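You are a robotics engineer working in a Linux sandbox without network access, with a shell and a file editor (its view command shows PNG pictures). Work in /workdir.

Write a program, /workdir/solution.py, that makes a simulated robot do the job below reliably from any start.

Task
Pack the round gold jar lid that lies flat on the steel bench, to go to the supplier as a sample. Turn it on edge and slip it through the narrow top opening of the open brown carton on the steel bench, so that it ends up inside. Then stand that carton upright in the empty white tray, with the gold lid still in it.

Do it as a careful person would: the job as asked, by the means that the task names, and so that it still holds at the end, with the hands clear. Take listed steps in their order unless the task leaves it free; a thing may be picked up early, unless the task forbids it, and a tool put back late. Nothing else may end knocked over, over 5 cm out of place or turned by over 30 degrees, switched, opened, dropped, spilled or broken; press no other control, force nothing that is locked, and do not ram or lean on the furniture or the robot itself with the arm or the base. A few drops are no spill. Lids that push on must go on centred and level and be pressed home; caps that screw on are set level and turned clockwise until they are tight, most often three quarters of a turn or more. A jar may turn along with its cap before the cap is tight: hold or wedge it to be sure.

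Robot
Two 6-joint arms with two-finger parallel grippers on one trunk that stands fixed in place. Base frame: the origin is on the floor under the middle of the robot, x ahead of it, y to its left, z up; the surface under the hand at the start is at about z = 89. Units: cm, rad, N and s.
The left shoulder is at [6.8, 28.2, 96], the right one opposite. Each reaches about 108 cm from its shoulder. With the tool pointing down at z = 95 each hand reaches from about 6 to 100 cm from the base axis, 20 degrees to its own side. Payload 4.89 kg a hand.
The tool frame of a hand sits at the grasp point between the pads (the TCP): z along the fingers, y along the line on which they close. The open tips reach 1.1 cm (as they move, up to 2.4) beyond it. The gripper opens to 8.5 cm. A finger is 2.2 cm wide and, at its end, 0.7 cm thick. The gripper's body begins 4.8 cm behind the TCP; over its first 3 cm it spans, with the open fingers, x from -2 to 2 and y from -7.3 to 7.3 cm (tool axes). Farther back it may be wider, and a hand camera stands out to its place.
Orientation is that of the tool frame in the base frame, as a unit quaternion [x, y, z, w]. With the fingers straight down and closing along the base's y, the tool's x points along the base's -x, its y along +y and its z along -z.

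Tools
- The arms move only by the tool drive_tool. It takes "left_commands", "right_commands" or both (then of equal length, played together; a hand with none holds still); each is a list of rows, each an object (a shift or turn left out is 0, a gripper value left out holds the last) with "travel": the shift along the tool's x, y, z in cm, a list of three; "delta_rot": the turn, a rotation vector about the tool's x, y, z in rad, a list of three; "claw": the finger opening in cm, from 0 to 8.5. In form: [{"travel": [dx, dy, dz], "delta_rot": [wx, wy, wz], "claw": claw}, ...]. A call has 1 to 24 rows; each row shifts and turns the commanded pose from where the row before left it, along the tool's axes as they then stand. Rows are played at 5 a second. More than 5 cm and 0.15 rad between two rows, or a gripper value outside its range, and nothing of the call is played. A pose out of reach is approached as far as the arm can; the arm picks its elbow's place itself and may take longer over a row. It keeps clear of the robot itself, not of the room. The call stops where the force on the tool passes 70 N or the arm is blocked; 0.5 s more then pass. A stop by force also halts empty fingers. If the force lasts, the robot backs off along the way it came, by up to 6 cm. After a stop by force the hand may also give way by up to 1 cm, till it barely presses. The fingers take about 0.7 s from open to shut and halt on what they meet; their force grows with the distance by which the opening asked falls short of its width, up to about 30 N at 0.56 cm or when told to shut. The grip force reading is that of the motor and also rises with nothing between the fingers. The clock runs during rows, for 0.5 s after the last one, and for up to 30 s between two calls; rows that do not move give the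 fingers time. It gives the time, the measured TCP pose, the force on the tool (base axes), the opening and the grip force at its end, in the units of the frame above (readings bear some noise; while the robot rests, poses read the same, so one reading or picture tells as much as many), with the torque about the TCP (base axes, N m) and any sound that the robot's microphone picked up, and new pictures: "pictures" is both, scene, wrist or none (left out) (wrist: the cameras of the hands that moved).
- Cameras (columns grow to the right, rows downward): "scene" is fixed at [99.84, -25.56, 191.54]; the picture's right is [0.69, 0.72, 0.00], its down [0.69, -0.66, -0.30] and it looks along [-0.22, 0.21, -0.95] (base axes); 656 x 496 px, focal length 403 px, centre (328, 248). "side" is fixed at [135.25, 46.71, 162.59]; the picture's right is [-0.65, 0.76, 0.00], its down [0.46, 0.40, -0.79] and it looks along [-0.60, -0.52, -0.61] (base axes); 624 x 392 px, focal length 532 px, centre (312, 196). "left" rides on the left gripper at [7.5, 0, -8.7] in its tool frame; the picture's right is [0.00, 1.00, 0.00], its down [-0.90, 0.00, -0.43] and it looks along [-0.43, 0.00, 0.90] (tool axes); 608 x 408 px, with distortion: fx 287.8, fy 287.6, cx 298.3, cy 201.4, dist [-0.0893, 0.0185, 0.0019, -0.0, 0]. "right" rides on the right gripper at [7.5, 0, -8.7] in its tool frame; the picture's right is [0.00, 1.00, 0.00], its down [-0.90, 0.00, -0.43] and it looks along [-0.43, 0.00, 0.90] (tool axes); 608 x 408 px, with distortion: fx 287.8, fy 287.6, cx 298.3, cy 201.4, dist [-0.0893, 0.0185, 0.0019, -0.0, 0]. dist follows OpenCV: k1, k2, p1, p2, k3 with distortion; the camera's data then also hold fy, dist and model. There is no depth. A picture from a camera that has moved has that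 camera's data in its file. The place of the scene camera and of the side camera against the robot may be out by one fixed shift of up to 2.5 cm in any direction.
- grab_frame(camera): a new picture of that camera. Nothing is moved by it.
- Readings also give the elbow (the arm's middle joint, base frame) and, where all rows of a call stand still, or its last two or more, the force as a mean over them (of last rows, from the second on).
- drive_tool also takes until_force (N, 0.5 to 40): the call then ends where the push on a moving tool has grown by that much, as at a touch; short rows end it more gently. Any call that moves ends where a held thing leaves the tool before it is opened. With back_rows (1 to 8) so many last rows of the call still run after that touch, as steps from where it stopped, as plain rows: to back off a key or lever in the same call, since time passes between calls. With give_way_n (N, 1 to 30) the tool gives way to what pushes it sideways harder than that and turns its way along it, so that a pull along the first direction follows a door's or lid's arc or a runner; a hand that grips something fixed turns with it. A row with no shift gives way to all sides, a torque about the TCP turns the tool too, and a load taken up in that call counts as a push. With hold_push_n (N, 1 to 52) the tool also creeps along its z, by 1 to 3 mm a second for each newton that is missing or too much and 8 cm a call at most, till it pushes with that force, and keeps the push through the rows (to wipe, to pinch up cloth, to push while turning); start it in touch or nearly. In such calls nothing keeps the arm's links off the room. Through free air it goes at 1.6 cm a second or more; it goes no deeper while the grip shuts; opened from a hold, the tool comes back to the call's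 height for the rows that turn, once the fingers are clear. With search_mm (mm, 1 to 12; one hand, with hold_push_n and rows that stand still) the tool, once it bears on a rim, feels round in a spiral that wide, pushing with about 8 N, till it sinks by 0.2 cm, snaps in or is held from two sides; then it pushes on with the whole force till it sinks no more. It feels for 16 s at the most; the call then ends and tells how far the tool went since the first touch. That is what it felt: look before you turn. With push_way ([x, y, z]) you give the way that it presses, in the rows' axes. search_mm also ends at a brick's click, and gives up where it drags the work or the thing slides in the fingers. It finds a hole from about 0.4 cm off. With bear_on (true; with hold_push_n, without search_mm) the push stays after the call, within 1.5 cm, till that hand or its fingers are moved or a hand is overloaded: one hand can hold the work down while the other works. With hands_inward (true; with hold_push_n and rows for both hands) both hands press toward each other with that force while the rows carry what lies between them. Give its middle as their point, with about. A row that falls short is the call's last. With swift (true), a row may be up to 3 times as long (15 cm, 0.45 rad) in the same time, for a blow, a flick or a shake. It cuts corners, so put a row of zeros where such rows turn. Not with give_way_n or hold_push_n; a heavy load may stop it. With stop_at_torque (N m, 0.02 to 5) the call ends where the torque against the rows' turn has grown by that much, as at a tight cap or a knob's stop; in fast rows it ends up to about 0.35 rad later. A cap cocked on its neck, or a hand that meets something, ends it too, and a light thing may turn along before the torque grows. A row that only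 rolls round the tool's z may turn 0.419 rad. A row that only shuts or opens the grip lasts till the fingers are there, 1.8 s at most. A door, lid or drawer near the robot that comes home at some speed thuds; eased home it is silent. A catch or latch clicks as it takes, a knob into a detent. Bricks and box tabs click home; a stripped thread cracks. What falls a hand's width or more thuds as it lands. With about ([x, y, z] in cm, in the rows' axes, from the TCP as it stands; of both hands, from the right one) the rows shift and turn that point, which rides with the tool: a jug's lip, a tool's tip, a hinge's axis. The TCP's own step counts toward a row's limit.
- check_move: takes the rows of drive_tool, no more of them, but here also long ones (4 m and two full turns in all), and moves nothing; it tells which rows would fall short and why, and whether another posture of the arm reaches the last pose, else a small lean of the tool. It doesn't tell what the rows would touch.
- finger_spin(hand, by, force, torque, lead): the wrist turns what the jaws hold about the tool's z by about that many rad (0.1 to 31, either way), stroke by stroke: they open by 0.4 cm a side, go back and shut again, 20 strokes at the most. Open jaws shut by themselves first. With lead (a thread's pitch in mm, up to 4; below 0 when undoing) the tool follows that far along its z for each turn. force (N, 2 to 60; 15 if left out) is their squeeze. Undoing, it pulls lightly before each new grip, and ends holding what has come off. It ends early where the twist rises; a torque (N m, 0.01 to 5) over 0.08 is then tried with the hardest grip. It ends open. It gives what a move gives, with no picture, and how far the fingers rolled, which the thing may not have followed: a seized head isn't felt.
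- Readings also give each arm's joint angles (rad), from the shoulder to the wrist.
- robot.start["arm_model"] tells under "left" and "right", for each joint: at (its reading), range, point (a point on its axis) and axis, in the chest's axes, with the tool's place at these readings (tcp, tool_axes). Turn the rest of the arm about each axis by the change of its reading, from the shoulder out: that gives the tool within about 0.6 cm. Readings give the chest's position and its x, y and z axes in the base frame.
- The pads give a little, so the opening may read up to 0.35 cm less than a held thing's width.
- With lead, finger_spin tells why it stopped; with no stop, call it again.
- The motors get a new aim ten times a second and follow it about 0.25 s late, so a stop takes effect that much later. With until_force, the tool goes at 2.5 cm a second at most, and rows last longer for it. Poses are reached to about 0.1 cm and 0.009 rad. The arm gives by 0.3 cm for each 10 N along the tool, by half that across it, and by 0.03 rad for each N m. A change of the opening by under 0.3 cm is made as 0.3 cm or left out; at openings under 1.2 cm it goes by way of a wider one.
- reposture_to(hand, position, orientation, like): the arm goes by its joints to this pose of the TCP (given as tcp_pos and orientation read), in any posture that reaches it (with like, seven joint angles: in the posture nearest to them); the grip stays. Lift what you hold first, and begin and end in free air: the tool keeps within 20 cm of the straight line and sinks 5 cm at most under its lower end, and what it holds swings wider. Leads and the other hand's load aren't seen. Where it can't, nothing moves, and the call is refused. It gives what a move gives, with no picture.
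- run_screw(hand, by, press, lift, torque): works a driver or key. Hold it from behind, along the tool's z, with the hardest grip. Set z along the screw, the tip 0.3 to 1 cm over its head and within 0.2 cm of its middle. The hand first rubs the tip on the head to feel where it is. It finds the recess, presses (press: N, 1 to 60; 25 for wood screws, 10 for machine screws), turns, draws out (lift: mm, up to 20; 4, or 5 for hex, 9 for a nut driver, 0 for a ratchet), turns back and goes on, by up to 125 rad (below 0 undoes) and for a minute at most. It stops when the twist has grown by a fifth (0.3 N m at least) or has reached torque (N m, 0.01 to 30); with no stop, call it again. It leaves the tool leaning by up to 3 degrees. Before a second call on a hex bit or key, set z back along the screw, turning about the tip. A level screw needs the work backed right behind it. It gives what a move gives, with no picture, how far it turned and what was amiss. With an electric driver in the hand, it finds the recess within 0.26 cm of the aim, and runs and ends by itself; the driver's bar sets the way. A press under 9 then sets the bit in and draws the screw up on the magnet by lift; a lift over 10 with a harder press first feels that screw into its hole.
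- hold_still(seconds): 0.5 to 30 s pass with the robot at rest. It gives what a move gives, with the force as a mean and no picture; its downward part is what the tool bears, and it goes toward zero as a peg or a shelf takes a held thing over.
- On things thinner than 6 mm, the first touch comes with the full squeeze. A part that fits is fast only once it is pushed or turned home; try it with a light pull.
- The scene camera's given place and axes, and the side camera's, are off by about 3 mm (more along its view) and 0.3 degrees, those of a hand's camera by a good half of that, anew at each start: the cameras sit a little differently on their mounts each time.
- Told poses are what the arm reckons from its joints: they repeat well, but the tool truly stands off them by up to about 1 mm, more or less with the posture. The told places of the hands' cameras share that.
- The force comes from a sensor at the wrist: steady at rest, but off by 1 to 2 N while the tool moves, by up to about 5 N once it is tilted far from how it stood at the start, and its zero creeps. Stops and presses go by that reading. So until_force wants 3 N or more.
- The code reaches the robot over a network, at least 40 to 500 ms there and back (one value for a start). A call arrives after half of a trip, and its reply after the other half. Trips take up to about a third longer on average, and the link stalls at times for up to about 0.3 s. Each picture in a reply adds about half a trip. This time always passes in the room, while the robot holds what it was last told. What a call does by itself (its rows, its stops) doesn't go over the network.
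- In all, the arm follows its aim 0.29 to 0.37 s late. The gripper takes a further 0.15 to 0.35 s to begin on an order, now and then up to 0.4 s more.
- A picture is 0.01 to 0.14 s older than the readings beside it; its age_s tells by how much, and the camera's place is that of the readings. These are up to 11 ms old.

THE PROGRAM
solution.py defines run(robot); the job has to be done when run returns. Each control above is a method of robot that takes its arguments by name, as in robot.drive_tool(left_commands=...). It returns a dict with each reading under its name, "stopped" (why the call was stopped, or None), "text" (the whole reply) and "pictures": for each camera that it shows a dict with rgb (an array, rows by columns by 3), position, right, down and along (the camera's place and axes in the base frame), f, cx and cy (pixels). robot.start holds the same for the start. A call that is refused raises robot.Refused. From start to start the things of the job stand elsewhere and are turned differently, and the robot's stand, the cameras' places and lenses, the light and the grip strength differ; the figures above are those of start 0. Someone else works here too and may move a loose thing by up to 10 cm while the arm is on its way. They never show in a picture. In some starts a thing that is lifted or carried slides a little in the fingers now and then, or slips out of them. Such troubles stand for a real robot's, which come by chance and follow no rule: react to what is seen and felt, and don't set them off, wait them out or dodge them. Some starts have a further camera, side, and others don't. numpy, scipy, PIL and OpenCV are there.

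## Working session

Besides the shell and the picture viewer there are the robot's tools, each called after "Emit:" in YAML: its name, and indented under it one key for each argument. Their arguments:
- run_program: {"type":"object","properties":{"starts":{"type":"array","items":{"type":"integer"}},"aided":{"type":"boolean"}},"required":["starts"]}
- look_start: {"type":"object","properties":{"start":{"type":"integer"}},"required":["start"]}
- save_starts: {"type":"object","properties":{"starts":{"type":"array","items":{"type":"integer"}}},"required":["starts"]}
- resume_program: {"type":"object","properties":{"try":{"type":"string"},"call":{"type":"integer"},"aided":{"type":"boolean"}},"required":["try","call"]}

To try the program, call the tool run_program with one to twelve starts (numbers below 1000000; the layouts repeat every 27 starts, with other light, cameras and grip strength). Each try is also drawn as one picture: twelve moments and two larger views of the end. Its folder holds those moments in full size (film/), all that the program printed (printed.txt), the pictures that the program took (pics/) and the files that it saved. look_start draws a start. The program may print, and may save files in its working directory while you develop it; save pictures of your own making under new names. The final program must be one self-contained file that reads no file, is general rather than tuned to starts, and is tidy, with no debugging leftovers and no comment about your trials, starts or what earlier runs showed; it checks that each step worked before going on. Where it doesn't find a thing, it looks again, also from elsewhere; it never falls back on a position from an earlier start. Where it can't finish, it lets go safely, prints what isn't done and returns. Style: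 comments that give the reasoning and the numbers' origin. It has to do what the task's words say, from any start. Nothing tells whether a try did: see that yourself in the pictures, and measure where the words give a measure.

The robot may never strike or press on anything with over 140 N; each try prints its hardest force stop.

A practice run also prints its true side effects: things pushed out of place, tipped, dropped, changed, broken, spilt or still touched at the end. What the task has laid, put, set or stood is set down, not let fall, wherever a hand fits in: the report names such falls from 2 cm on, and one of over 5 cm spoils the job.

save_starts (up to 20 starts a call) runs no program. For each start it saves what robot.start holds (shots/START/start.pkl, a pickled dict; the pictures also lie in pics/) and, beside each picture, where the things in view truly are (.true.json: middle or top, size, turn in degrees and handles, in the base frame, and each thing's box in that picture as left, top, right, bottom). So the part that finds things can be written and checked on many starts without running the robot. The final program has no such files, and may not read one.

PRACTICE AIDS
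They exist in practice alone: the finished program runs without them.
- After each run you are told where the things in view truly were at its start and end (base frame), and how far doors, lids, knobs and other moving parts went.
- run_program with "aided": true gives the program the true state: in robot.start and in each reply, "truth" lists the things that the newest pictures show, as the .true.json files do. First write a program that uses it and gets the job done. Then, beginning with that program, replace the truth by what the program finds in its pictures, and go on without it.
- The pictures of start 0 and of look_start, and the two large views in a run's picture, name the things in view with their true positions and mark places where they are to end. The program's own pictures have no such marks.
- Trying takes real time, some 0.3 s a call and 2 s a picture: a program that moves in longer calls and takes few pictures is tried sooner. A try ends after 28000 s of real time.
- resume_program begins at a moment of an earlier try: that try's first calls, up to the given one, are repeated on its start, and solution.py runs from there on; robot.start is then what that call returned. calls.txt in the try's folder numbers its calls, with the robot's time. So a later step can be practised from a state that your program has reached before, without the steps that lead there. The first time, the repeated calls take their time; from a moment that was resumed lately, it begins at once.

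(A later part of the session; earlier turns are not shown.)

```bash
cd /workdir && cat src/b_see.py
```

```text
# ---------------------------------------------------------------- seeing

class View:
    """One picture, freed of lens distortion and colour cast, with its edges and colours."""

    TURNS = 12      # edge directions, 15 degrees apart

    def __init__(self, picture):
        rgb = np.ascontiguousarray(picture["rgb"])
        lens = np.array([[picture["f"], 0, picture["cx"]],
                         [0, picture.get("fy", picture["f"]), picture["cy"]], [0, 0, 1]])
        if "dist" in picture:
            rgb = cv2.undistort(rgb, lens, np.array(picture["dist"], float))
        self.position = np.array(picture["position"], float)
        self.matrix = lens @ np.array([picture["right"], picture["down"], picture["along"]])
        self.focal = picture["f"]
        self.size = rgb.shape[1::-1]
        rgb = self.balanced(cv2.GaussianBlur(rgb.astype(np.float32), (0, 0), 0.7))
        red, green, blue = np.moveaxis(rgb, -1, 0)
        hue, saturation, self.bright = np.moveaxis(cv2.cvtColor(rgb / 255, cv2.COLOR_RGB2HSV), -1, 0)
        # Kraft card keeps a hue of 28 to 35 degrees and a saturation over 0.4 in any light.
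        self.brown = ((hue > 22) & (hue < 42) & (saturation > 0.33)).astype(np.float32)
        self.teal = (hue > 140) & (hue < 185) & (saturation > 0.25) & (self.bright > 0.15)
        self.pale = ((saturation < 0.2) & (self.bright > 0.4)).astype(np.float32)
        # Gold lacks blue, while its red and green are alike; the factor 1.4 makes card score 0.
        self.gold = (green - blue - 1.4 * np.abs(red - green)) / (green + 25)
        self.edges = self.edge_maps(rgb)

    @staticmethod
    def balanced(rgb):
        """The steel and the tray are grey, which tells the cast. Burnt-out pixels have none."""
        some = rgb[::3, ::3].reshape(-1, 3)
        high, low = some.max(1), some.min(1)
        grey = some[(high > 70) & (high < 240) & (low > 0.75 * high)]
        if len(grey) < 100:
            return rgb
        cast = np.median(grey / grey.mean(1, keepdims=True), 0)
        share = np.clip((255 - rgb.max(2, keepdims=True)) / 30, 0, 1)
        return rgb / (1 + share * (cast - 1))

    def edge_maps(self, rgb):
        """For each direction, from 0 to 1: how much more the colour changes across it than along.

        The change is taken from the structure tensor, so a thin line counts as a step does.
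        6 grey levels a pixel give one half: well over the grain and the blurred reflections.
        """
        dx = cv2.Sobel(rgb, cv2.CV_32F, 1, 0, scale=1 / 8)
        dy = cv2.Sobel(rgb, cv2.CV_32F, 0, 1, scale=1 / 8)
        xx, xy, yy = (cv2.GaussianBlur((a * b).mean(2), (0, 0), 0.8)
                      for a, b in ((dx, dx), (dx, dy), (dy, dy)))
        angles = np.arange(self.TURNS, dtype=np.float32)[:, None, None] * np.pi / self.TURNS
        sin, cos = np.sin(angles), np.cos(angles)
        across = np.sqrt(np.maximum(sin * sin * xx - 2 * sin * cos * xy + cos * cos * yy, 0))
        excess = np.maximum(across - 1.5 * np.roll(across, self.TURNS // 2, 0), 0)
        return excess / (excess + 6)

    def pixel(self, points):
        seen = (points - self.position) @ self.matrix.T
        return seen[..., :2] / np.maximum(seen[..., 2:], 1e-3)

    def on_level(self, pixel, z):
        """The point at height z that this pixel shows."""
        ray = np.linalg.solve(self.matrix, [*pixel, 1.0])
        return self.position + ray * (z - self.position[2]) / min(ray[2], -1e-3)

    def read(self, image, points, layer=None):
        """The image's values at these points of the room; 0 outside the picture."""
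        u, v = np.moveaxis(np.rint(self.pixel(points)).astype(int), -1, 0)
        inside = (u >= 0) & (u < self.size[0]) & (v >= 0) & (v < self.size[1])
        where = (v * inside, u * inside)
        return image[where if layer is None else (layer, *where)] * inside

    def shows(self, points):
        return self.read(self.bright >= 0, points)

    def on_edges(self, points, tangents, edges=None):
        """The edge strength at points of an outline, in the outline's direction there."""
        way = self.pixel(points + 0.1 * tangents) - self.pixel(points)
        layer = np.rint(np.arctan2(way[..., 1], way[..., 0]) * self.TURNS / np.pi).astype(int)
        return self.read(self.edges if edges is None else edges, points, layer % self.TURNS)

    def widened_edges(self, slack, place):
        """Edges spread by `slack` cm at that place, for a search in steps twice as long."""
        reach = int(np.ceil(slack * self.focal / np.linalg.norm(place - self.position)))
        disc = cv2.getStructuringElement(cv2.MORPH_ELLIPSE, (2 * reach + 1,) * 2)
        return np.array([cv2.dilate(layer, disc) for layer in self.edges])


def placed(points, poses, shift=True):
    """Model points at each of the poses (x, y, z, yaw, pitch about the model's x)."""
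    axes = Rotation.from_euler("ZX", poses[:, 3:]).as_matrix()
    return points @ axes.transpose(0, 2, 1) + shift * poses[:, None, :3]


def outline(segments, spacing):
    """Evenly spaced points on the segments, and the segments' directions at them."""
    points, tangents = [], []
    for a, b in np.array(segments, float):
        count = max(1, round(np.linalg.norm(b - a) / spacing))
        points += [a + (b - a) * (i + 0.5) / count for i in range(count)]
        tangents += [unit(b - a)] * count
    return np.array(points), np.array(tangents)


def climb(score, pose, steps, rounds=4):
    """Go to the best of the neighbouring poses until none is better, with ever halved steps."""
    offsets = grid(*[(0, -s, s) if s else (0,) for s in steps])
    for _ in range(rounds):
        for _ in range(6):
            scores = score(pose + offsets)
            pose = pose + offsets[scores.argmax()]
            if scores.argmax() == 0:
                break
        offsets = offsets / 2
    return pose, scores.max()


def in_work_area(place):
    return WORK_X[0] < place[0] < WORK_X[1] and WORK_Y[0] < place[1] < WORK_Y[1]


def circle(count):
    """Unit radii and tangents round a level circle."""
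    angles = np.arange(count) * 2 * np.pi / count
    return np.array([heading(a) for a in angles]), np.array([heading(a + np.pi / 2) for a in angles])


def gold_near(view, middle, radii):
    """How much more golden a disc is than its surroundings, at the most golden of three rings.

    In a lamp's reflection the lid's face burns out, and only its rounded edge stays golden.
    """
    rings = [view.read(view.gold, middle + radii * LID_RADIUS * r) for r in (0.5, 0.85, 0.97, 1.5)]
    return max(ring.mean() for ring in rings[:3]) - max(np.median(rings[3]), 0)


def find_lid(view, near=None, within=13.0):
    """The middle of the flat lying lid's foot, or None: a golden circle of the lid's size."""
    top = BENCH + LID_HEIGHT - 0.1
    radii, tangents = circle(32)
    ring = radii * (LID_RADIUS - 0.05)
    if near is None:
        spots = grid(np.arange(*WORK_X, 0.5), np.arange(*WORK_Y, 0.5), [top])
    else:
        spots = grid(*[np.arange(c - within, c + within, 0.4) for c in near[:2]], [top])
    spots = spots[view.shows(spots)]
    if not len(spots):
        return None
    wide = view.widened_edges(0.2, spots[np.linalg.norm(spots - view.position, axis=1).argmin()])
    rough = view.on_edges(spots[:, None] + ring[::2], tangents[::2], wide).mean(1)
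    found = []
    for _ in range(6):
        spot = spots[rough.argmax()]
        rough[np.linalg.norm(spots - spot, axis=1) < LID_RADIUS] = 0
        spot, fit = climb(lambda s: view.on_edges(s[:, None] + ring, tangents).mean(1),
                          spot, (0.2, 0.2, 0), 3)
        gold = gold_near(view, spot, radii)
        if fit > 0.3 and gold > 0.02:
            found.append((fit + min(gold, 0.2), spot))
    return np.append(max(found, key=lambda f: f[0])[1][:2], BENCH) if found else None


class Carton:
    """A pose of the carton: its mouth's middle, its yaw and its pitch about the long side.

    In the carton's own axes x runs along the mouth, y towards the flap and z up.
    """

    A, B = CARTON_HALF
    # Each panel as a corner and two sides: four walls, floor, flap and tab.
    PANELS = np.array([
        [(-A, -B, 0), (2 * A, 0, 0), (0, 0, -CARTON_HEIGHT)],
        [(-A, B, 0), (2 * A, 0, 0), (0, 0, -CARTON_HEIGHT)],
        [(-A, -B, 0), (0, 2 * B, 0), (0, 0, -CARTON_HEIGHT)],
        [(A, -B, 0), (0, 2 * B, 0), (0, 0, -CARTON_HEIGHT)],
        [(-A, -B, -CARTON_HEIGHT), (2 * A, 0, 0), (0, 2 * B, 0)],
        [(-A, B, 0), (2 * A, 0, 0), (0, FLAP_TIP[0] - B, FLAP_TIP[1])],
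        [(0.2 - A, *FLAP_TIP), (2 * A - 0.4, 0, 0), (0, *np.subtract(TAB_TIP, FLAP_TIP))]])
    CORNER, SIDE_1, SIDE_2 = PANELS.transpose(1, 0, 2)
    EDGE, TANGENT = outline(
        [(c + s, c + s + t) for c, a, b in PANELS[:2] for s, t in ((0, b), (a, b))]
        + [(c + s, c + s + a) for c, a, b in PANELS[:4] for s in (0, b)]
        + [(c + s, c + s + t) for c, a, b in PANELS[5:] for s, t in ((0, b), (a, b), (b, a))], 0.7)
    SKIN = np.array([c + i * a + j * b for c, a, b in PANELS
                     for i, j in grid(np.linspace(0, 1, 5), np.linspace(0, 1, 5))])
    MOUTH = grid(np.linspace(-2.6, 2.6, 5), (-0.9, 0, 0.9), [0])
    FLAP = grid(np.linspace(-2.6, 2.6, 5), (0.3, 0.55, 0.8), [0]) @ [
        (1, 0, 0), SIDE_2[5], (0, 0, 0)] + (0, B, 0)

    def __init__(self, pose):
        self.pose = np.array(pose, float)
        self.mouth = self.pose[:3]
        self.axes = Rotation.from_euler("ZX", self.pose[3:]).as_matrix()
        self.back = heading(self.pose[3] + np.pi / 2)

    def skin(self):
        return self.SKIN @ self.axes.T + self.mouth

    def hides(self, points, eye):
        """Which of these points, in the carton's axes, lie behind a panel as seen from the eye."""
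        ray = (eye - self.mouth) @ self.axes - points
        normal = np.cross(self.SIDE_1, self.SIDE_2)
        offset = points[:, None] - self.CORNER
        share = -(offset * normal).sum(2) / (ray @ normal.T + 1e-9)
        hit = offset + share[..., None] * ray[:, None]
        a, b = ((hit * side).sum(2) / (side * side).sum(1) for side in (self.SIDE_1, self.SIDE_2))
        return ((share > 1e-3) & (share < 1) & (a > 0) & (a < 1) & (b > 0) & (b < 1)).any(1)

    def scorer(self, view, edges=None):
        """A function that rates poses near this one by the share of outline that lies on edges."""
        free = ~self.hides(self.EDGE, view.position)
        points, tangents = self.EDGE[free], self.TANGENT[free]
        return lambda poses: view.on_edges(placed(points, poses), placed(tangents, poses, False),
                                           edges).mean(1)

    def looks_right(self, view, poses):
        """From 0 to 1: the carton's place is brown, and its mouth is darker than its flap."""
        brown = view.read(view.brown, placed(self.SKIN[::2] * 0.9, poses)).mean(1)
        mouth, flap = (view.read(view.bright, placed(p, poses)).mean(1) for p in (self.MOUTH, self.FLAP))
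        return 0.7 * brown + 0.3 * np.clip(2 * (flap - mouth) / (flap + mouth + 0.01), 0, 1)

    def refined(self, view, steps=(0.2, 0.2, 0, 0.04, 0)):
        pose, fit = climb(self.scorer(view), self.pose, steps)
        carton = Carton(pose)
        carton.fit, carton.colour = fit, carton.looks_right(view, pose[None])[0]
        return carton


def brown_spots(view, near):
    """Where on the bench the largest brown patches are that may be the carton."""
    mask = cv2.morphologyEx(view.brown.astype(np.uint8), cv2.MORPH_OPEN, np.ones((3, 3)))
    _, _, stats, middles = cv2.connectedComponentsWithStats(mask)
    spots = []
    for stat, middle in zip(stats[1:], middles[1:]):
        spot = view.on_level(middle, BENCH + 8)
        area = stat[cv2.CC_STAT_AREA] * (np.linalg.norm(spot - view.position) / view.focal) ** 2
        # Even from straight above the carton covers 45 cm2; a third of that will do.
        if area > 15 and in_work_area(spot) and (near is None or np.hypot(*(spot - near)[:2]) < 18):
            spots.append((area, spot))
    return [spot for _, spot in sorted(spots, key=lambda s: -s[0])[:3]]


def find_carton(view, near=None, floor=BENCH):
    """The upright carton, or None. Every yaw is tried round each brown patch."""
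    found = []
    for spot in brown_spots(view, near):
        wide = view.widened_edges(0.3, spot)
        shifts = grid(np.arange(-5.4, 5.5, 0.6), np.arange(-5.4, 5.5, 0.6), [0], [0], [0])
        rough = []
        for yaw in np.radians(np.arange(0, 360, 10)):
            guess = Carton([*spot[:2], floor + CARTON_HEIGHT, yaw, 0])
            poses = guess.pose + shifts
            colour = guess.looks_right(view, poses)
            poses, colour = poses[np.argsort(-colour)[:120]], -np.sort(-colour)[:120]
            scores = guess.scorer(view, wide)(poses) + 0.5 * colour
            rough.append((scores.max(), poses[scores.argmax()]))
        found += [Carton(pose).refined(view) for _, pose in sorted(rough, key=lambda r: -r[0])[:5]]
    best = max(found, key=lambda c: c.fit + 0.5 * c.colour, default=None)
    return best if best and best.fit > CARTON_FIT and best.colour > CARTON_COLOUR else None

CARTON_FIT, CARTON_COLOUR = 0.0, 0.0

class Tray:
    """A pose of the tray: the middle of its rim, and its yaw."""

    A, B = TRAY_HALF
    # The straight parts of the rim; its corners are rounded with about 2 cm.
    EDGE, TANGENT = outline([[(2 - A, B, 0), (A - 2, B, 0)], [(2 - A, -B, 0), (A - 2, -B, 0)],
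                             [(A, 2 - B, 0), (A, B - 2, 0)], [(-A, 2 - B, 0), (-A, B - 2, 0)]], 1.5)
    FLOOR = grid(np.linspace(-13, 13, 6), np.linspace(-8, 8, 4), [TRAY_FLOOR - TRAY_RIM])

    def __init__(self, pose):
        self.pose = np.array(pose, float)
        self.middle = self.pose[:3]
        self.axes = rotation(UP, self.pose[3])

    def rim(self):
        return self.EDGE @ self.axes.T + self.middle

    def depth_inside(self, points):
        """How far inside the rim these points lie, seen from above; below 0 outside."""
        return (TRAY_HALF - np.abs((points - self.middle) @ self.axes)[..., :2]).min(-1)


def find_tray(view, near=None):
    """The tray, or None: a pale rectangle of its size, of which an arm may hide a part."""
    def score(poses, edges=None, every=1):
        return view.on_edges(placed(Tray.EDGE[::every], poses),
                             placed(Tray.TANGENT[::every], poses, False), edges).mean(1)

    def pale(poses):
        return view.read(view.pale, placed(Tray.FLOOR, poses)).mean(1)

    top = [BENCH + TRAY_RIM - 0.1]
    if near is None:
        spots = grid(np.arange(WORK_X[0] + 8, WORK_X[1] + 12, 1.2), np.arange(*WORK_Y, 1.2), top, [0], [0])
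    else:
        spots = grid(*[np.arange(c - 13, c + 13, 1.0) for c in near[:2]], top, [0], [0])
    wide = view.widened_edges(0.6, np.median(spots[:, :3], 0))
    rough = []
    for yaw in np.radians(np.arange(0, 180, 5)):
        poses = spots + (0, 0, 0, yaw, 0)
        poses = poses[pale(poses) > 0.35]
        if len(poses):
            scores = score(poses, wide, 2)
            rough.append((scores.max(), poses[scores.argmax()]))
    found = [climb(score, pose, (0.4, 0.4, 0, 0.02, 0), 3)
             for _, pose in sorted(rough, key=lambda r: -r[0])[:4]]
    pose, fit = max(found, key=lambda f: f[1], default=(None, 0))
    if fit < TRAY_FIT or pose is None:
        return None
    tray = Tray(pose)
    tray.fit = fit
    return tray

TRAY_FIT = 0.0
```

```bash
cd /workdir && cat base.py kin.py exp3.py data.py t_see.py
```

```text
import numpy as np, cv2, os
from scipy.spatial.transform import Rotation as Rot
def unit(v): v=np.asarray(v,float); return v/np.linalg.norm(v)
def frame(z,x):
    z=unit(z); x=np.asarray(x,float); x=unit(x-z*(x@z)); return np.column_stack([x,np.cross(z,x),z])
def az(a): return np.array([np.cos(a),np.sin(a),0.])
UP=np.array([0,0,1.])
class R:
    def __init__(s,robot): s.r=robot; s.last=robot.start
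    def pose(s,h): return np.array(s.last[h+'_tcp_pos'],float), Rot.from_quat(s.last[h+'_orientation']).as_matrix()
    def rows(s,h,p1,R1,step=4.0,turn=0.13,claw=None,n=None):
        p0,R0=s.pose(h); rv=Rot.from_matrix(R0.T@R1).as_rotvec(); d=np.asarray(p1,float)-p0
        n=n or int(max(1,np.ceil(np.linalg.norm(d)/step),np.ceil(np.linalg.norm(rv)/turn)))
        out=[]
        for i in range(n):
            Ri=R0@Rot.from_rotvec(rv*i/n).as_matrix()
            r={'travel':(Ri.T@d/n).tolist(),'delta_rot':(rv/n).tolist()}
            if claw is not None: r['claw']=claw
            out.append(r)
        return out
    def drive(s,h,rows,**k):
        s.last=s.r.drive_tool(**{h+'_commands':rows},**k); return s.last
    def go(s,h,p,Rm=None,step=4.0,turn=0.13,claw=None,**k):
        if Rm is None: Rm=s.pose(h)[1]
        rows=s.rows(h,p,Rm,step,turn,claw)
        for i in range(0,len(rows),24):
            s.drive(h,rows[i:i+24],**k)
            if s.last['stopped']: break
        q,Q=s.pose(h)
        print(h,'go',np.round(p,2),'err',np.round(q-p,2),round(Rot.from_matrix(Q.T@Rm).magnitude(),4),'F',s.last[h+'_wrist_force'],'open',s.last[h+'_opening'],s.last[h+'_grasp_force'],'q',s.last[h+'_joint angles'],s.last['stopped'],'t',s.last['time'])
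        return s.last
    def claw(s,h,c,n=3):
        s.drive(h,[{'claw':c}]*n); print(h,'claw',c,s.last[h+'_opening'],s.last[h+'_grasp_force'],s.last[h+'_wrist_force'],s.last['stopped'], s.last.get('sound'))
    def pic(s,c):
        r=s.r.grab_frame(camera=c); return r
def truth(r): return {t['name']:t for t in r['truth']}
def rot(axis, angle):
    return cv2.Rodrigues(np.asarray(axis, float) * angle)[0]
def turn_angle(axis, a, b):
    return np.arctan2(axis @ np.cross(a, b), a @ b - (a @ axis) * (b @ axis))
class Arm:
    J = [0, 1, 3, 4, 5, 6]
    def __init__(s, start, hand):
        m = start['arm_model'][hand]; c = np.array(start['chest position']); C = np.array(start['chest axes']).T
        s.at = np.array(m['at'])[s.J]; s.range = np.array(m['range'])[s.J]
        s.axis = np.array([unit(C @ m['axis'][j]) for j in s.J]); s.point = np.array([c + C @ m['point'][j] for j in s.J])
        s.tcp = c + C @ m['tcp']; s.axes = Rot.from_matrix(C @ np.array(m['tool_axes']).T).as_matrix()
        z = s.axes[:, 2]
        s.back = (s.tcp - s.point[4]) @ z
        s.wrist = s.tcp - s.back * z
    def fk(s, q):
        R, t = np.eye(3), np.zeros(3); pts = []
        for w, p, d in zip(s.axis, s.point, q - s.at):
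            pts.append(R @ p + t)
            Rj = rot(w, d); t = t + R @ (p - Rj @ p); R = R @ Rj
        return R @ s.tcp + t, R @ s.axes, np.array(pts)
    def ik(s, p, R):
        w, pt = s.axis, s.point; u0 = w[1]; z0 = s.axes[:, 2]
        W = p - s.back * R[:, 2] - pt[0]
        off = (s.wrist - pt[0]) @ u0; rho = np.hypot(W[0], W[1])
        if rho < abs(off) + 5: return None
        u = az(np.arctan2(W[1], W[0]) + np.arccos(off / rho))
        d = np.zeros(6); d[0] = turn_angle(w[0], u0, u)
        B = rot(w[0], -d[0]); W = B @ W + pt[0]; R = B @ R
        e0 = unit(np.cross(z0, u0)); e = unit(np.cross(R[:, 2], u0))
        flat = lambda v: v - u0 * (v @ u0)
        up0, fore0 = flat(pt[2] - pt[1]), flat(pt[3] - pt[2])
        span = flat(W - ((s.wrist - pt[3]) @ e0) * e - pt[1])
        a, b, c = map(np.linalg.norm, (up0, fore0, span))
        if not abs(a - b) < c < a + b: return None
        upper = rot(u0, -np.arccos((a * a + c * c - b * b) / (2 * a * c))) @ span * a / c
        p1, p2, p3 = turn_angle(u0, up0, upper), turn_angle(u0, fore0, span - upper), turn_angle(u0, e0, e)
        d[1:4] = np.array([p1, p2 - p1, p3 - p2]) * np.sign(w[1:4] @ u0)
        R = rot(u0, -p3) @ R
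        d[4] = turn_angle(w[4], z0, R[:, 2])
        d[5] = turn_angle(w[5], s.axes[:, 0], rot(w[4], -d[4]) @ R[:, 0])
        mid = s.range.mean(1)
        return mid + (s.at + d - mid + np.pi) % (2 * np.pi) - np.pi
    def margin(s, q):
        return min((q - s.range[:, 0]).min(), (s.range[:, 1] - q).min())
def joints(b,h): return np.array(b.last[h+'_joint angles'])[Arm.J]
def swing(b,arm,h,p,Rm,claw=None,step=4.5,turn=0.14,**k):
    p0,R0=b.pose(h); q0=arm.ik(p0,R0); q1=arm.ik(np.asarray(p,float),Rm)
    assert q1 is not None
    print('swing',np.round(q0,2),np.round(q1,2),'margin',round(arm.margin(q1),2))
    for n in range(1,200):
        P=[arm.fk(q0+(q1-q0)*i/n)[:2] for i in range(n+1)]; P[0]=(p0,R0); P[-1]=(np.asarray(p,float),Rm)
        rows=[{'travel':(a[1].T@(c[0]-a[0])).tolist(),'delta_rot':Rot.from_matrix(a[1].T@c[1]).as_rotvec().tolist()} for a,c in zip(P,P[1:])]
        if max(np.linalg.norm(r['travel']) for r in rows)<step and max(np.linalg.norm(r['delta_rot']) for r in rows)<turn: break
    if claw is not None: rows[0]['claw']=claw
    print(' min z',min(x[0][2] for x in P))
    for i in range(0,len(rows),24): b.drive(h,rows[i:i+24],**k)
    q,Q=b.pose(h); print(h,'swing err',np.round(q-p,2),round(Rot.from_matrix(Q.T@Rm).magnitude(),4),b.last['stopped'],b.last['time'],b.last[h+'_opening'], 'short' in b.last['text'])
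def run(robot):
    b=R(robot); T=truth(robot.start); L=Arm(robot.start,'left'); Rr=Arm(robot.start,'right')
    import builtins,io,contextlib
    with open('log.txt','w') as f, contextlib.redirect_stdout(f):
        lid=np.array(T['lid']['centre']); box=np.array(T['soap box']['centre'])
        back=az(np.radians(T['soap box']['yaw'])+np.pi/2)
        D=frame(-UP,[-1,0,0])
        b.go('right',[45,-40,118],D)
        el=np.radians(30); fw=az(np.radians(-80))
        Rp=frame(fw*np.cos(el)-UP*np.sin(el),UP)
        swing(b,L,'left',lid+[0,0,10],Rp,claw=7.0); b.pic('left')
        corner=np.array([-1.1,0,2.13])
        g=np.r_[lid[:2],89.15]+0.2*fw-Rp@corner
        b.go('left',g+[0,0,0.6],Rp,step=2); b.pic('left')
        b.go('left',g+[0,0,-1],Rp,step=0.2,until_force=5); p=b.pose('left')[0]; print('touch',p-g)
        b.go('left',g,Rp)
        b.claw('left',0); print(truth(b.pic('left'))['lid'])
        b.go('left',lid+[0,0,18],Rp); t=truth(b.pic('left'))['lid']; p,Q=b.pose('left'); off=Q.T@(np.array(t['centre'])-p); print(t,off)
        tl=np.radians(20)
        Ri=frame(-UP*np.cos(tl)-back*np.sin(tl),back)
        top=box+[0,0,5]-0.15*back
        swing(b,L,'left',top+[0,0,12]-Ri@off,Ri); b.pic('left')
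        b.go('left',top+[0,0,6]-Ri@off,Ri); b.pic('left')
        b.go('left',top+[0,0,1.15]-Ri@off,Ri,step=0.5,until_force=4); b.pic('left'); print(truth(b.pic('side')))
        b.claw('left',5.1,n=4); print(b.last.get('heard')); b.claw('left',3.5); b.pic('left')
        b.go('left',top+[0,0,12]-Ri@off,Ri); print(truth(b.pic('left')))
        Rl=frame(-UP*np.cos(.2)+back*np.sin(.2),back)
        for h in (24,16):
            b.go('left',top+[0,0,h]-Rl@[7.5,0,-8.7],Rl,claw=8.5); print(truth(b.pic('left')).get('lid'))
        swing(b,L,'left',[55,15,112],D,claw=4.7)
        swing(b,Rr,'right',[52,-18,118],frame([0,1,0],UP)); b.pic('right')
        swing(b,L,'left',[55,15,112],frame(-UP,[0,1,0])); b.pic('right')
import json,glob,pickle,numpy as np,os
def load(i):
    T={}
    for f in glob.glob(f'/workdir/shots/{i}/pics/*.true.json'):
        for t in json.load(open(f))['things']: T[t['name']]=t
    return pickle.load(open(f'/workdir/shots/{i}/start.pkl','rb')),T
import sys,time
exec(open('src/a_head.py').read()+open('src/b_see.py').read())
from data import load
def wrap(a,m=360): return (a+m/2)%m-m/2
for i in map(int,sys.argv[2:]):
    s,T=load(i); t0=time.time(); v=View(s['pictures'][sys.argv[1]]); t1=time.time()
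    l=find_lid(v); t2=time.time(); c=find_carton(v); t3=time.time(); tr=find_tray(v); t4=time.time()
    o=f'{i:2d} '
    if l is None: o+='lid None        '
    else:
        r,tg=circle(32); p=np.r_[l[:2],90.4]; e=l-T['lid']['centre']; o+='lid %4.1f %4.1f f%.2f g%.2f'%(e[0],e[1],v.on_edges(p+r*2.3,tg).mean(),gold_near(v,p,r))
    if c is None: o+=' | None'
    else: e=c.mouth-T['soap box']['centre']; o+=' | %4.1f %4.1f %4.0f f%.2f c%.2f'%(e[0],e[1],wrap(np.degrees(c.pose[3])-T['soap box']['yaw']),c.fit,c.colour)
    if tr is None: o+=' | None'
    else: e=tr.middle-T['white drying tray']['top']; o+=' | %4.1f %4.1f %4.0f f%.2f'%(e[0],e[1],wrap(np.degrees(tr.pose[3])-T['white drying tray']['yaw'],180),tr.fit)
    print(o, '' if i else np.round([t1-t0,t2-t1,t3-t2,t4-t3],1))
```

View /workdir/start0/pics/000_scene.png

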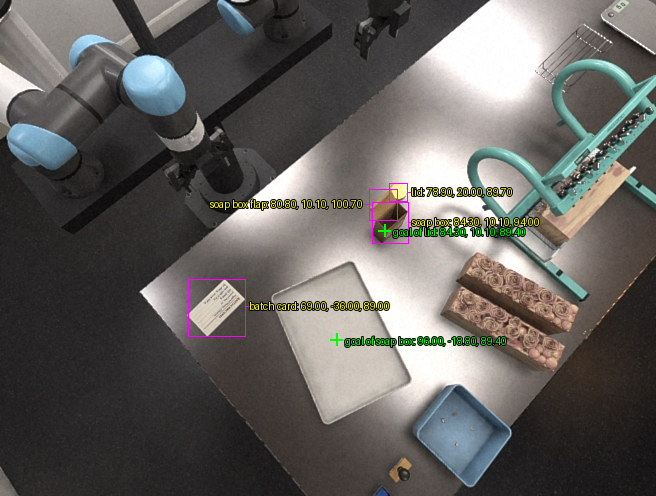

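View /workdir/start0/pics/000_side.png

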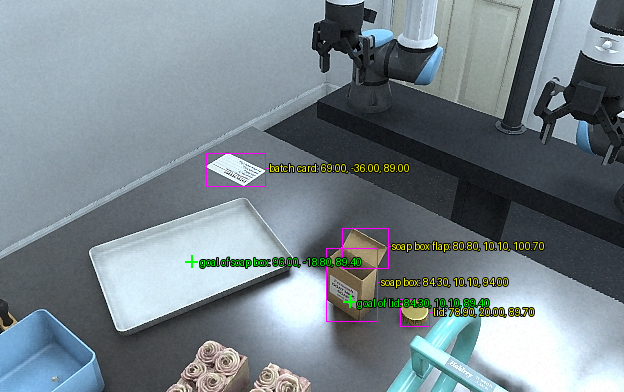

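```bash
cd /workdir && cat tab.py && python3 tab.py 2>&1 | head -45; cat carve.py t3.py; ls runs/007_start4 runs/007_start4/pics; nproc
```

```text
import json,glob,pickle,sys,os
for i in sorted(int(x) for x in os.listdir('shots')):
    T={}
    for f in glob.glob(f'shots/{i}/pics/*.true.json'):
        for t in json.load(open(f))['things']: T[t['name']]=t
    s=pickle.load(open(f'shots/{i}/start.pkl','rb'))
    l=T['lid'];b=T['soap box'];tr=T['white drying tray'];f=T['soap box flap']
    print(i,'lid',l['centre'],l['size'],'box',b['centre'],b['size'],b['yaw'],T['box']['size'],'flap',f['pivot'],f['handles'],f['now'],'tray',tr['top'],tr['size'],tr['yaw'],list(s['pictures']), [k for k in T if k not in('lid','soap box','white drying tray','soap box flap','box','batch card')])
for i in sorted(int(x) for x in os.listdir('shots')):
    s=pickle.load(open(f'shots/{i}/start.pkl','rb'))
    print(i,s['left_tcp_pos'],s['right_tcp_pos'],s['chest position'],[(c,p['position'].tolist(),p['f'],p['rgb'].shape) for c,p in s['pictures'].items() if c in('scene','side')],s['pictures']['left']['f'])
0 lid [78.9, 20.0, 89.7] [4.7, 4.7, 1.5] box [84.3, 10.1, 94.0] [7.4, 3.9, 10.0] 89.0 [6.8, 3.3] flap [82.3, 10.1, 99.0] [[79.9, 10.2, 101.4]] 135.0 tray [96.0, -18.8, 89.4] [31.8, 21.8] -19.0 ['scene', 'right', 'left', 'side'] []
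1 lid [70.0, 21.9, 89.7] [4.7, 4.7, 1.5] box [53.8, 11.5, 94.0] [7.4, 3.9, 10.0] 84.0 [6.8, 3.3] flap [51.9, 11.7, 99.0] [[49.4, 12.0, 101.4]] 135.0 tray [84.5, -10.8, 89.4] [31.8, 21.8] -86.0 ['scene', 'right', 'left', 'side'] []
2 lid [61.7, 15.0, 89.7] [4.7, 4.7, 1.5] box [59.1, 1.7, 94.0] [7.4, 3.9, 10.0] 94.0 [6.8, 3.3] flap [57.2, 1.5, 99.0] [[54.7, 1.3, 101.4]] 135.0 tray [82.7, -34.9, 89.4] [31.8, 21.8] -95.0 ['scene', 'right', 'left', 'side'] ['drying tray']
3 lid [78.2, 25.0, 89.7] [4.7, 4.7, 1.5] box [62.1, 6.0, 94.0] [7.4, 3.9, 10.0] -122.0 [6.8, 3.3] flap [63.8, 5.0, 99.0] [[65.9, 3.7, 101.4]] 135.0 tray [96.6, -27.7, 89.4] [31.8, 21.8] -41.0 ['scene', 'right', 'left', 'side'] []
4 lid [73.3, 15.0, 89.7] [4.7, 4.7, 1.5] box [77.4, -7.8, 94.0] [7.4, 3.9, 10.0] 41.0 [6.8, 3.3] flap [76.1, -6.3, 99.0] [[74.5, -4.5, 101.4]] 135.0 tray [91.0, -35.8, 89.4] [31.8, 21.8] 5.0 ['scene', 'right', 'left', 'side'] ['drying tray']
5 lid [70.0, 27.3, 89.7] [4.7, 4.7, 1.5] box [63.3, 7.8, 94.0] [7.4, 3.9, 10.0] 20.0 [6.8, 3.3] flap [62.6, 9.6, 99.0] [[61.8, 11.9, 101.4]] 135.0 tray [89.7, -22.7, 89.4] [31.8, 21.8] 174.0 ['scene', 'right', 'left', 'side'] ['drying tray']
6 lid [66.2, 20.0, 89.7] [4.7, 4.7, 1.5] box [72.2, 11.3, 94.0] [7.4, 3.9, 10.0] 57.0 [6.8, 3.3] flap [70.6, 12.4, 99.0] [[68.5, 13.7, 101.4]] 135.0 tray [91.9, -22.0, 89.4] [31.8, 21.8] 81.0 ['scene', 'right', 'left', 'side'] []
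7 lid [71.2, 20.0, 89.7] [4.7, 4.7, 1.5] box [65.1, -3.2, 94.0] [7.4, 3.9, 10.0] -89.0 [6.8, 3.3] flap [67.0, -3.2, 99.0] [[69.5, -3.1, 101.4]] 135.0 tray [91.7, -21.5, 89.4] [31.8, 21.8] 122.0 ['scene', 'right', 'left', 'side'] []
8 lid [65.0, 25.8, 89.7] [4.7, 4.7, 1.5] box [48.6, 1.9, 94.0] [7.4, 3.9, 10.0] 101.0 [6.8, 3.3] flap [46.7, 1.5, 99.0] [[44.3, 1.0, 101.4]] 135.0 tray [73.0, -6.6, 89.4] [31.8, 21.8] 141.0 ['scene', 'right', 'left', 'side'] ['drying tray']
9 lid [72.8, 25.0, 89.7] [4.7, 4.7, 1.5] box [71.2, -5.6, 94.0] [7.4, 3.9, 10.0] 135.0 [6.8, 3.3] flap [69.8, -7.0, 99.0] [[68.0, -8.7, 101.4]] 135.0 tray [100.4, -31.2, 89.4] [31.8, 21.8] 0.0 ['scene', 'right', 'left', 'side'] []
10 lid [78.7, 20.0, 89.7] [4.7, 4.7, 1.5] box [56.9, 5.7, 94.0] [7.4, 3.9, 10.0] 122.0 [6.8, 3.3] flap [55.2, 4.7, 99.0] [[53.1, 3.4, 101.4]] 135.0 tray [99.6, -20.9, 89.4] [31.8, 21.8] -9.0 ['scene', 'right', 'left', 'side'] []
11 lid [75.0, 18.6, 89.7] [4.7, 4.7, 1.5] box [77.2, -0.4, 94.0] [7.4, 3.9, 10.0] -5.0 [6.8, 3.3] flap [77.4, 1.5, 99.0] [[77.6, 4.0, 101.4]] 135.0 tray [95.2, -42.0, 89.4] [31.8, 21.8] 8.0 ['scene', 'right', 'left', 'side'] []
12 lid [75.0, 20.4, 89.7] [4.7, 4.7, 1.5] box [58.4, -14.9, 94.0] [7.4, 3.9, 10.0] 87.0 [6.8, 3.3] flap [56.4, -14.8, 99.0] [[54.0, -14.7, 101.4]] 135.0 tray [82.4, -4.5, 89.4] [31.8, 21.8] 12.0 ['scene', 'right', 'left', 'side'] ['drying tray']
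13 lid [70.0, 26.4, 89.7] [4.7, 4.7, 1.5] box [54.5, 22.3, 94.0] [7.4, 3.9, 10.0] -40.0 [6.8, 3.3] flap [55.7, 23.8, 99.0] [[57.3, 25.7, 101.4]] 135.0 tray [88.2, -29.7, 89.4] [31.8, 21.8] -6.0 ['scene', 'right', 'left', 'side'] ['drying tray']
14 lid [67.9, 20.0, 89.7] [4.7, 4.7, 1.5] box [48.9, 19.3, 94.0] [7.4, 3.9, 10.0] 108.0 [6.8, 3.3] flap [47.1, 18.7, 99.0] [[44.7, 17.9, 101.4]] 135.0 tray [68.3, -9.3, 89.4] [31.8, 21.8] -129.0 ['scene', 'right', 'left', 'side'] ['drying tray', 'soap cutter handle']
15 lid [73.0, 20.0, 89.7] [4.7, 4.7, 1.5] box [74.3, 3.0, 94.0] [7.4, 3.9, 10.0] -98.0 [6.8, 3.3] flap [76.2, 2.7, 99.0] [[78.7, 2.4, 101.4]] 135.0 tray [86.3, -24.8, 89.4] [31.8, 21.8] 68.0 ['scene', 'right', 'left', 'side'] ['drying tray']
16 lid [65.0, 26.4, 89.7] [4.7, 4.7, 1.5] box [46.9, 30.0, 94.0] [7.4, 3.9, 10.0] 125.0 [6.8, 3.3] flap [45.3, 28.9, 99.0] [[43.3, 27.5, 101.4]] 135.0 tray [84.7, -30.5, 89.4] [31.8, 21.8] 48.0 ['scene', 'right', 'left', 'side'] []
17 lid [65.0, 32.1, 89.7] [4.7, 4.7, 1.5] box [63.5, 14.5, 94.0] [7.4, 3.9, 10.0] 124.0 [6.8, 3.3] flap [61.9, 13.4, 99.0] [[59.8, 12.0, 101.4]] 135.0 tray [75.4, -11.9, 89.4] [31.8, 21.8] -89.0 ['scene', 'right', 'left', 'side'] ['drying tray']
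18 lid [70.0, 25.2, 89.7] [4.7, 4.7, 1.5] box [56.3, 32.2, 94.0] [7.4, 3.9, 10.0] -7.0 [6.8, 3.3] flap [56.5, 34.1, 99.0] [[56.9, 36.6, 101.4]] 135.0 tray [88.3, -20.1, 89.4] [31.8, 21.8] 42.0 ['scene', 'right', 'left', 'side'] ['soap cutter handle']
19 lid [70.0, 18.5, 89.7] [4.7, 4.7, 1.5] box [50.7, -15.4, 94.0] [7.4, 3.9, 10.0] 132.0 [6.8, 3.3] flap [49.2, -16.7, 99.0] [[47.4, -18.3, 101.4]] 135.0 tray [77.3, -6.9, 89.4] [31.8, 21.8] -44.0 ['scene', 'right', 'left', 'side'] ['drying tray']
20 lid [70.0, 29.6, 89.7] [4.7, 4.7, 1.5] box [52.9, -0.7, 94.0] [7.4, 3.9, 10.0] -157.0 [6.8, 3.3] flap [53.7, -2.5, 99.0] [[54.6, -4.8, 101.4]] 135.0 tray [87.6, -21.8, 89.4] [31.8, 21.8] 52.0 ['scene', 'right', 'left', 'side'] []
21 lid [75.0, 23.3, 89.7] [4.7, 4.7, 1.5] box [66.7, 27.7, 94.0] [7.4, 3.9, 10.0] -175.0 [6.8, 3.3] flap [66.9, 25.8, 99.0] [[67.1, 23.3, 101.4]] 135.0 tray [83.2, -2.7, 89.4] [31.8, 21.8] 53.0 ['scene', 'right', 'left', 'side'] ['drying tray']
22 lid [61.8, 20.0, 89.7] [4.7, 4.7, 1.5] box [54.9, 1.5, 94.0] [7.4, 3.9, 10.0] 163.0 [6.8, 3.3] flap [54.3, -0.4, 99.0] [[53.6, -2.7, 101.4]] 135.0 tray [78.8, -30.8, 89.4] [31.8, 21.8] -98.0 ['scene', 'right', 'left', 'side'] ['drying tray', 'eleventh wire peg', 'soap cutter handle']
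23 lid [65.0, 28.5, 89.7] [4.7, 4.7, 1.5] box [52.7, 29.0, 94.0] [7.4, 3.9, 10.0] -151.0 [6.8, 3.3] flap [53.7, 27.3, 99.0] [[54.9, 25.1, 101.4]] 135.0 tray [79.1, -4.1, 89.4] [31.8, 21.8] 76.0 ['scene', 'right', 'left', 'side'] ['soap cutter handle']
24 lid [65.0, 23.5, 89.7] [4.7, 4.7, 1.5] box [48.6, 20.6, 94.0] [7.4, 3.9, 10.0] -136.0 [6.8, 3.3] flap [50.0, 19.2, 99.0] [[51.7, 17.4, 101.4]] 135.0 tray [84.7, -31.3, 89.4] [31.8, 21.8] -3.0 ['scene', 'right', 'left', 'side'] ['drying tray', 'soap cutter handle', 'eleventh wire peg', 'tenth wire peg', 'ninth wire peg', 'eighth wire peg']
25 lid [75.0, 16.7, 89.7] [4.7, 4.7, 1.5] box [59.7, 5.5, 94.0] [7.4, 3.9, 10.0] -113.0 [6.8, 3.3] flap [61.5, 4.7, 99.0] [[63.8, 3.7, 101.4]] 135.0 tray [96.6, -17.1, 89.4] [31.8, 21.8] 80.0 ['scene', 'right', 'left', 'side'] ['soap cutter handle']
26 lid [74.3, 15.0, 89.7] [4.7, 4.7, 1.5] box [67.9, -15.6, 94.0] [7.4, 3.9, 10.0] 138.0 [6.8, 3.3] flap [66.6, -17.1, 99.0] [[64.9, -18.9, 101.4]] 135.0 tray [98.5, -38.0, 89.4] [31.8, 21.8] -89.0 ['scene', 'right', 'left', 'side'] []
27 lid [78.9, 20.0, 89.7] [4.7, 4.7, 1.5] box [84.3, 10.1, 94.0] [7.4, 3.9, 10.0] 89.0 [6.8, 3.3] flap [82.4, 10.1, 99.0] [[79.9, 10.1, 101.4]] 135.0 tray [96.0, -18.8, 89.4] [31.8, 21.8] -19.0 ['scene', 'right', 'left', 'side'] []
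28 lid [70.0, 21.9, 89.7] [4.7, 4.7, 1.5] box [53.8, 11.5, 94.0] [7.4, 3.9, 10.0] 84.0 [6.8, 3.3] flap [51.9, 11.7, 99.0] [[49.4, 12.0, 101.4]] 135.0 tray [84.5, -10.8, 89.4] [31.8, 21.8] -86.0 ['scene', 'right', 'left', 'side'] []
29 lid [61.7, 15.0, 89.7] [4.7, 4.7, 1.5] box [59.1, 1.7, 94.0] [7.4, 3.9, 10.0] 94.0 [6.8, 3.3] flap [57.2, 1.5, 99.0] [[54.7, 1.3, 101.4]] 135.0 tray [82.7, -34.9, 89.4] [31.8, 21.8] -95.0 ['scene', 'right', 'left', 'side'] ['drying tray']
30 lid [78.2, 25.0, 89.7] [4.7, 4.7, 1.5] box [62.1, 6.0, 94.0] [7.4, 3.9, 10.0] -121.0 [6.8, 3.3] flap [63.8, 5.0, 99.0] [[65.9, 3.7, 101.4]] 135.0 tray [96.6, -27.7, 89.4] [31.8, 21.8] -41.0 ['scene', 'right', 'left', 'side'] []
31 lid [73.3, 15.0, 89.7] [4.7, 4.7, 1.5] box [77.4, -7.8, 94.0] [7.4, 3.9, 10.0] 41.0 [6.8, 3.3] flap [76.1, -6.3, 99.0] [[74.5, -4.5, 101.4]] 135.0 tray [91.0, -35.8, 89.4] [31.8, 21.8] 5.0 ['scene', 'right', 'left', 'side'] []
32 lid [70.0, 27.3, 89.7] [4.7, 4.7, 1.5] box [63.3, 7.8, 94.0] [7.4, 3.9, 10.0] 20.0 [6.8, 3.3] flap [62.6, 9.6, 99.0] [[61.8, 11.9, 101.4]] 135.0 tray [89.7, -22.7, 89.4] [31.8, 21.8] 173.0 ['scene', 'right', 'left', 'side'] ['soap cutter handle', 'eleventh wire peg', 'tenth wire peg']
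33 lid [66.2, 20.0, 89.7] [4.7, 4.7, 1.5] box [72.2, 11.3, 94.0] [7.4, 3.9, 10.0] 57.0 [6.8, 3.3] flap [70.6, 12.4, 99.0] [[68.5, 13.7, 101.4]] 135.0 tray [91.9, -22.0, 89.4] [31.8, 21.8] 81.0 ['scene', 'right', 'left', 'side'] ['soap cutter handle', 'eleventh wire peg']
34 lid [71.2, 20.0, 89.7] [4.7, 4.7, 1.5] box [65.1, -3.2, 94.0] [7.4, 3.9, 10.0] -89.0 [6.8, 3.3] flap [67.0, -3.2, 99.0] [[69.5, -3.1, 101.4]] 135.0 tray [91.7, -21.5, 89.4] [31.8, 21.8] 122.0 ['scene', 'right', 'left', 'side'] ['drying tray']
35 lid [65.0, 25.8, 89.7] [4.7, 4.7, 1.5] box [48.6, 1.9, 94.0] [7.4, 3.9, 10.0] 101.0 [6.8, 3.3] flap [46.7, 1.5, 99.0] [[44.3, 1.0, 101.4]] 135.0 tray [73.0, -6.6, 89.4] [31.8, 21.8] 141.0 ['scene', 'right', 'left', 'side'] ['drying tray']
36 lid [72.8, 25.0, 89.7] [4.7, 4.7, 1.5] box [71.2, -5.6, 94.0] [7.4, 3.9, 10.0] 134.0 [6.8, 3.3] flap [69.8, -7.0, 99.0] [[68.0, -8.7, 101.4]] 135.0 tray [100.4, -31.2, 89.4] [31.8, 21.8] 0.0 ['scene', 'right', 'left', 'side'] ['eleventh wire peg']
37 lid [78.7, 20.0, 89.7] [4.7, 4.7, 1.5] box [56.9, 5.7, 94.0] [7.4, 3.9, 10.0] 122.0 [6.8, 3.3] flap [55.2, 4.7, 99.0] [[53.1, 3.4, 101.4]] 135.0 tray [99.6, -20.9, 89.4] [31.8, 21.8] -9.0 ['scene', 'right', 'left', 'side'] []
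38 lid [75.0, 18.6, 89.7] [4.7, 4.7, 1.5] box [77.2, -0.4, 94.0] [7.4, 3.9, 10.0] -5.0 [6.8, 3.3] flap [77.4, 1.5, 99.0] [[77.6, 4.0, 101.4]] 135.0 tray [95.2, -42.0, 89.4] [31.8, 21.8] 8.0 ['scene', 'right', 'left', 'side'] []
Traceback (most recent call last):
  File "/workdir/tab.py", line 8, in <module>
    print(i,'lid',l['centre'],l['size'],'box',b['centre'],b['size'],b['yaw'],T['box']['size'],'flap',f['pivot'],f['handles'],f['now'],'tray',tr['top'],tr['size'],tr['yaw'],list(s['pictures']), [k for k in T if k not in('lid','soap box','white drying tray','soap box flap','box','batch card')])
                                                                             ~^^^^^^^
KeyError: 'box'
from data import *; import cv2
X,Y,Z=np.meshgrid(np.arange(10,80,.7),np.arange(15,85,.7),np.arange(89,130,.7),indexing='ij'); G=np.stack([X,Y,Z],-1).reshape(-1,3)
hit=np.zeros(len(G)); n=np.zeros(len(G)); offs={}
for i in range(40):
    s,T=load(i)
    if 'batch card' not in T: continue
    cx=T['batch card']['centre'][0]; offs[i%27]=(cx,T['batch card']['centre'][1])
    for c in('scene','side'):
        p=s['pictures'][c]; h=cv2.cvtColor(p['rgb'],cv2.COLOR_RGB2HSV)
        m=((h[...,0]>68)&(h[...,0]<95)&(h[...,1]>60)&(h[...,2]>40)).astype(np.uint8); m=cv2.dilate(m,np.ones((5,5)))
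        d=G+[cx,T['batch card']['centre'][1]+36,0]-p['position']; z=d@p['along']; u=(d@p['right']/z*p['f']+p['cx']).round().astype(int); v=(d@p['down']/z*p['f']+p['cy']).round().astype(int)
        ok=(u>=0)&(v>=0)&(u<m.shape[1])&(v<m.shape[0]); n+=ok; hit[ok]+=m[v[ok],u[ok]]

P=G[(hit>0.8*n)&(n>8)]
print(P.min(0),P.max(0))
for z in range(89,124,3):
    q=P[(P[:,2]>=z)&(P[:,2]<z+3)&(P[:,1]<45)]
    if len(q): print(z,'xmin rel card',q[:,0].min().round(1),'y of near part',q[q[:,0]<q[:,0].min()+3][:,1].min().round(1),q[q[:,0]<q[:,0].min()+3][:,1].max().round(1),'ymin',q[:,1].min().round(1))
q=P[P[:,1]>55]; print(q[q[:,0]<q[:,0].min()+3].mean(0))
np.save('cutter.npy',P)
im=np.full((400,1000,3),255,np.uint8)
for p in P:
    cv2.circle(im,(int(p[0]*6),int(400-(p[2]-85)*6)),2,(0,0,0) if p[1]<40 else (200,200,200),-1) if p[1]<40 else None
    cv2.circle(im,(int(500+p[0]*5),int(400-(p[1]-10)*5)),2,(int((p[2]-89)*7),0,255-int((p[2]-89)*7)),-1)
cv2.imwrite('v/a.png',im)
from lib import *; from data import load
def wb(rgb):
    f=cv2.GaussianBlur(rgb.astype(np.float32),(0,0),0.7); s=f[::3,::3].reshape(-1,3); hi,lo=s.max(1),s.min(1)
    g=s[(hi>90)&(hi<240)&(lo>0.75*hi)]; k=np.median(g/g.mean(1,keepdims=True),0); return f/k,k
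def pr(p,P):
    d=np.array(P)-p['position']; z=d@p['along']; return np.c_[d@p['right']/z*p['f']+p['cx'],d@p['down']/z*p['f']+p['cy']]
tiles=[]
for i in range(40):
    s,T=load(i); p=s['pictures']['scene']; f,k=wb(p['rgb']); hsv=cv2.cvtColor((f/255).astype(np.float32),cv2.COLOR_RGB2HSV)
    out=[]; row=[]
    for n in('lid','soap box'):
        t=[t for t in json.load(open(f'shots/{i}/pics/000_scene.true.json'))['things'] if t['name']==n] if (json:=__import__('json')) else 0
        if not t or 'box' not in t[0]: out.append('none'); row.append(np.zeros((150,150,3),np.uint8)); continue
        l,tp,r,b=t[0]['box']; c=hsv[tp:b,l:r].reshape(-1,3); m=c[c[:,1]>np.percentile(c[:,1],55)]
        out.append((np.percentile(m[:,0],[10,50,90]).round().astype(int).tolist(),np.percentile(m[:,1],[10,90]).round(2).tolist(),round(float(np.median(m[:,2])),2)))
        if n=='lid':
            u=pr(p,[T['lid']['centre']])[0]; out.append((np.round((np.array([l+r,tp+b])/2-u)*100/p['f'],1).tolist()))
        cx,cy=(l+r)/2,(tp+b)/2; S=150/(1.5*max(r-l,b-tp))
        row.append(cv2.warpAffine(p['rgb'][:,:,::-1],np.array([[S,0,75-S*cx],[0,S,75-S*cy]]),(150,150),flags=cv2.INTER_CUBIC))
    tiles.append(np.hstack(row))
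    if i%3==0 or i in(1,8,14,17): print(i,[round(float(x),2) for x in k],*[o if not isinstance(o,tuple) else (o[0],[round(x,2) for x in o[1]],o[2]) for o in out])
cv2.imwrite('v/a.png',np.vstack([np.hstack(tiles[i:i+5]) for i in range(0,40,5)]))
runs/007_start4:
calls.txt
film
film.png
log.txt
pics
printed.txt
solution.py

runs/007_start4/pics:
000_left.json
000_left.png
000_right.json
000_right.png
000_scene.json
000_scene.png
000_side.json
000_side.png
004_left.json
004_left.png
006_left.json
006_left.png
011_left.json
011_left.png
014_left.json
014_left.png
017_left.json
017_left.png
019_left.json
019_left.png
022_left.json
022_left.png
023_side.json
023_side.png
027_left.json
027_left.png
029_left.json
029_left.png
032_left.json
032_left.png
034_left.json
034_left.png
038_right.json
038_right.png
041_right.json
041_right.png
2
```

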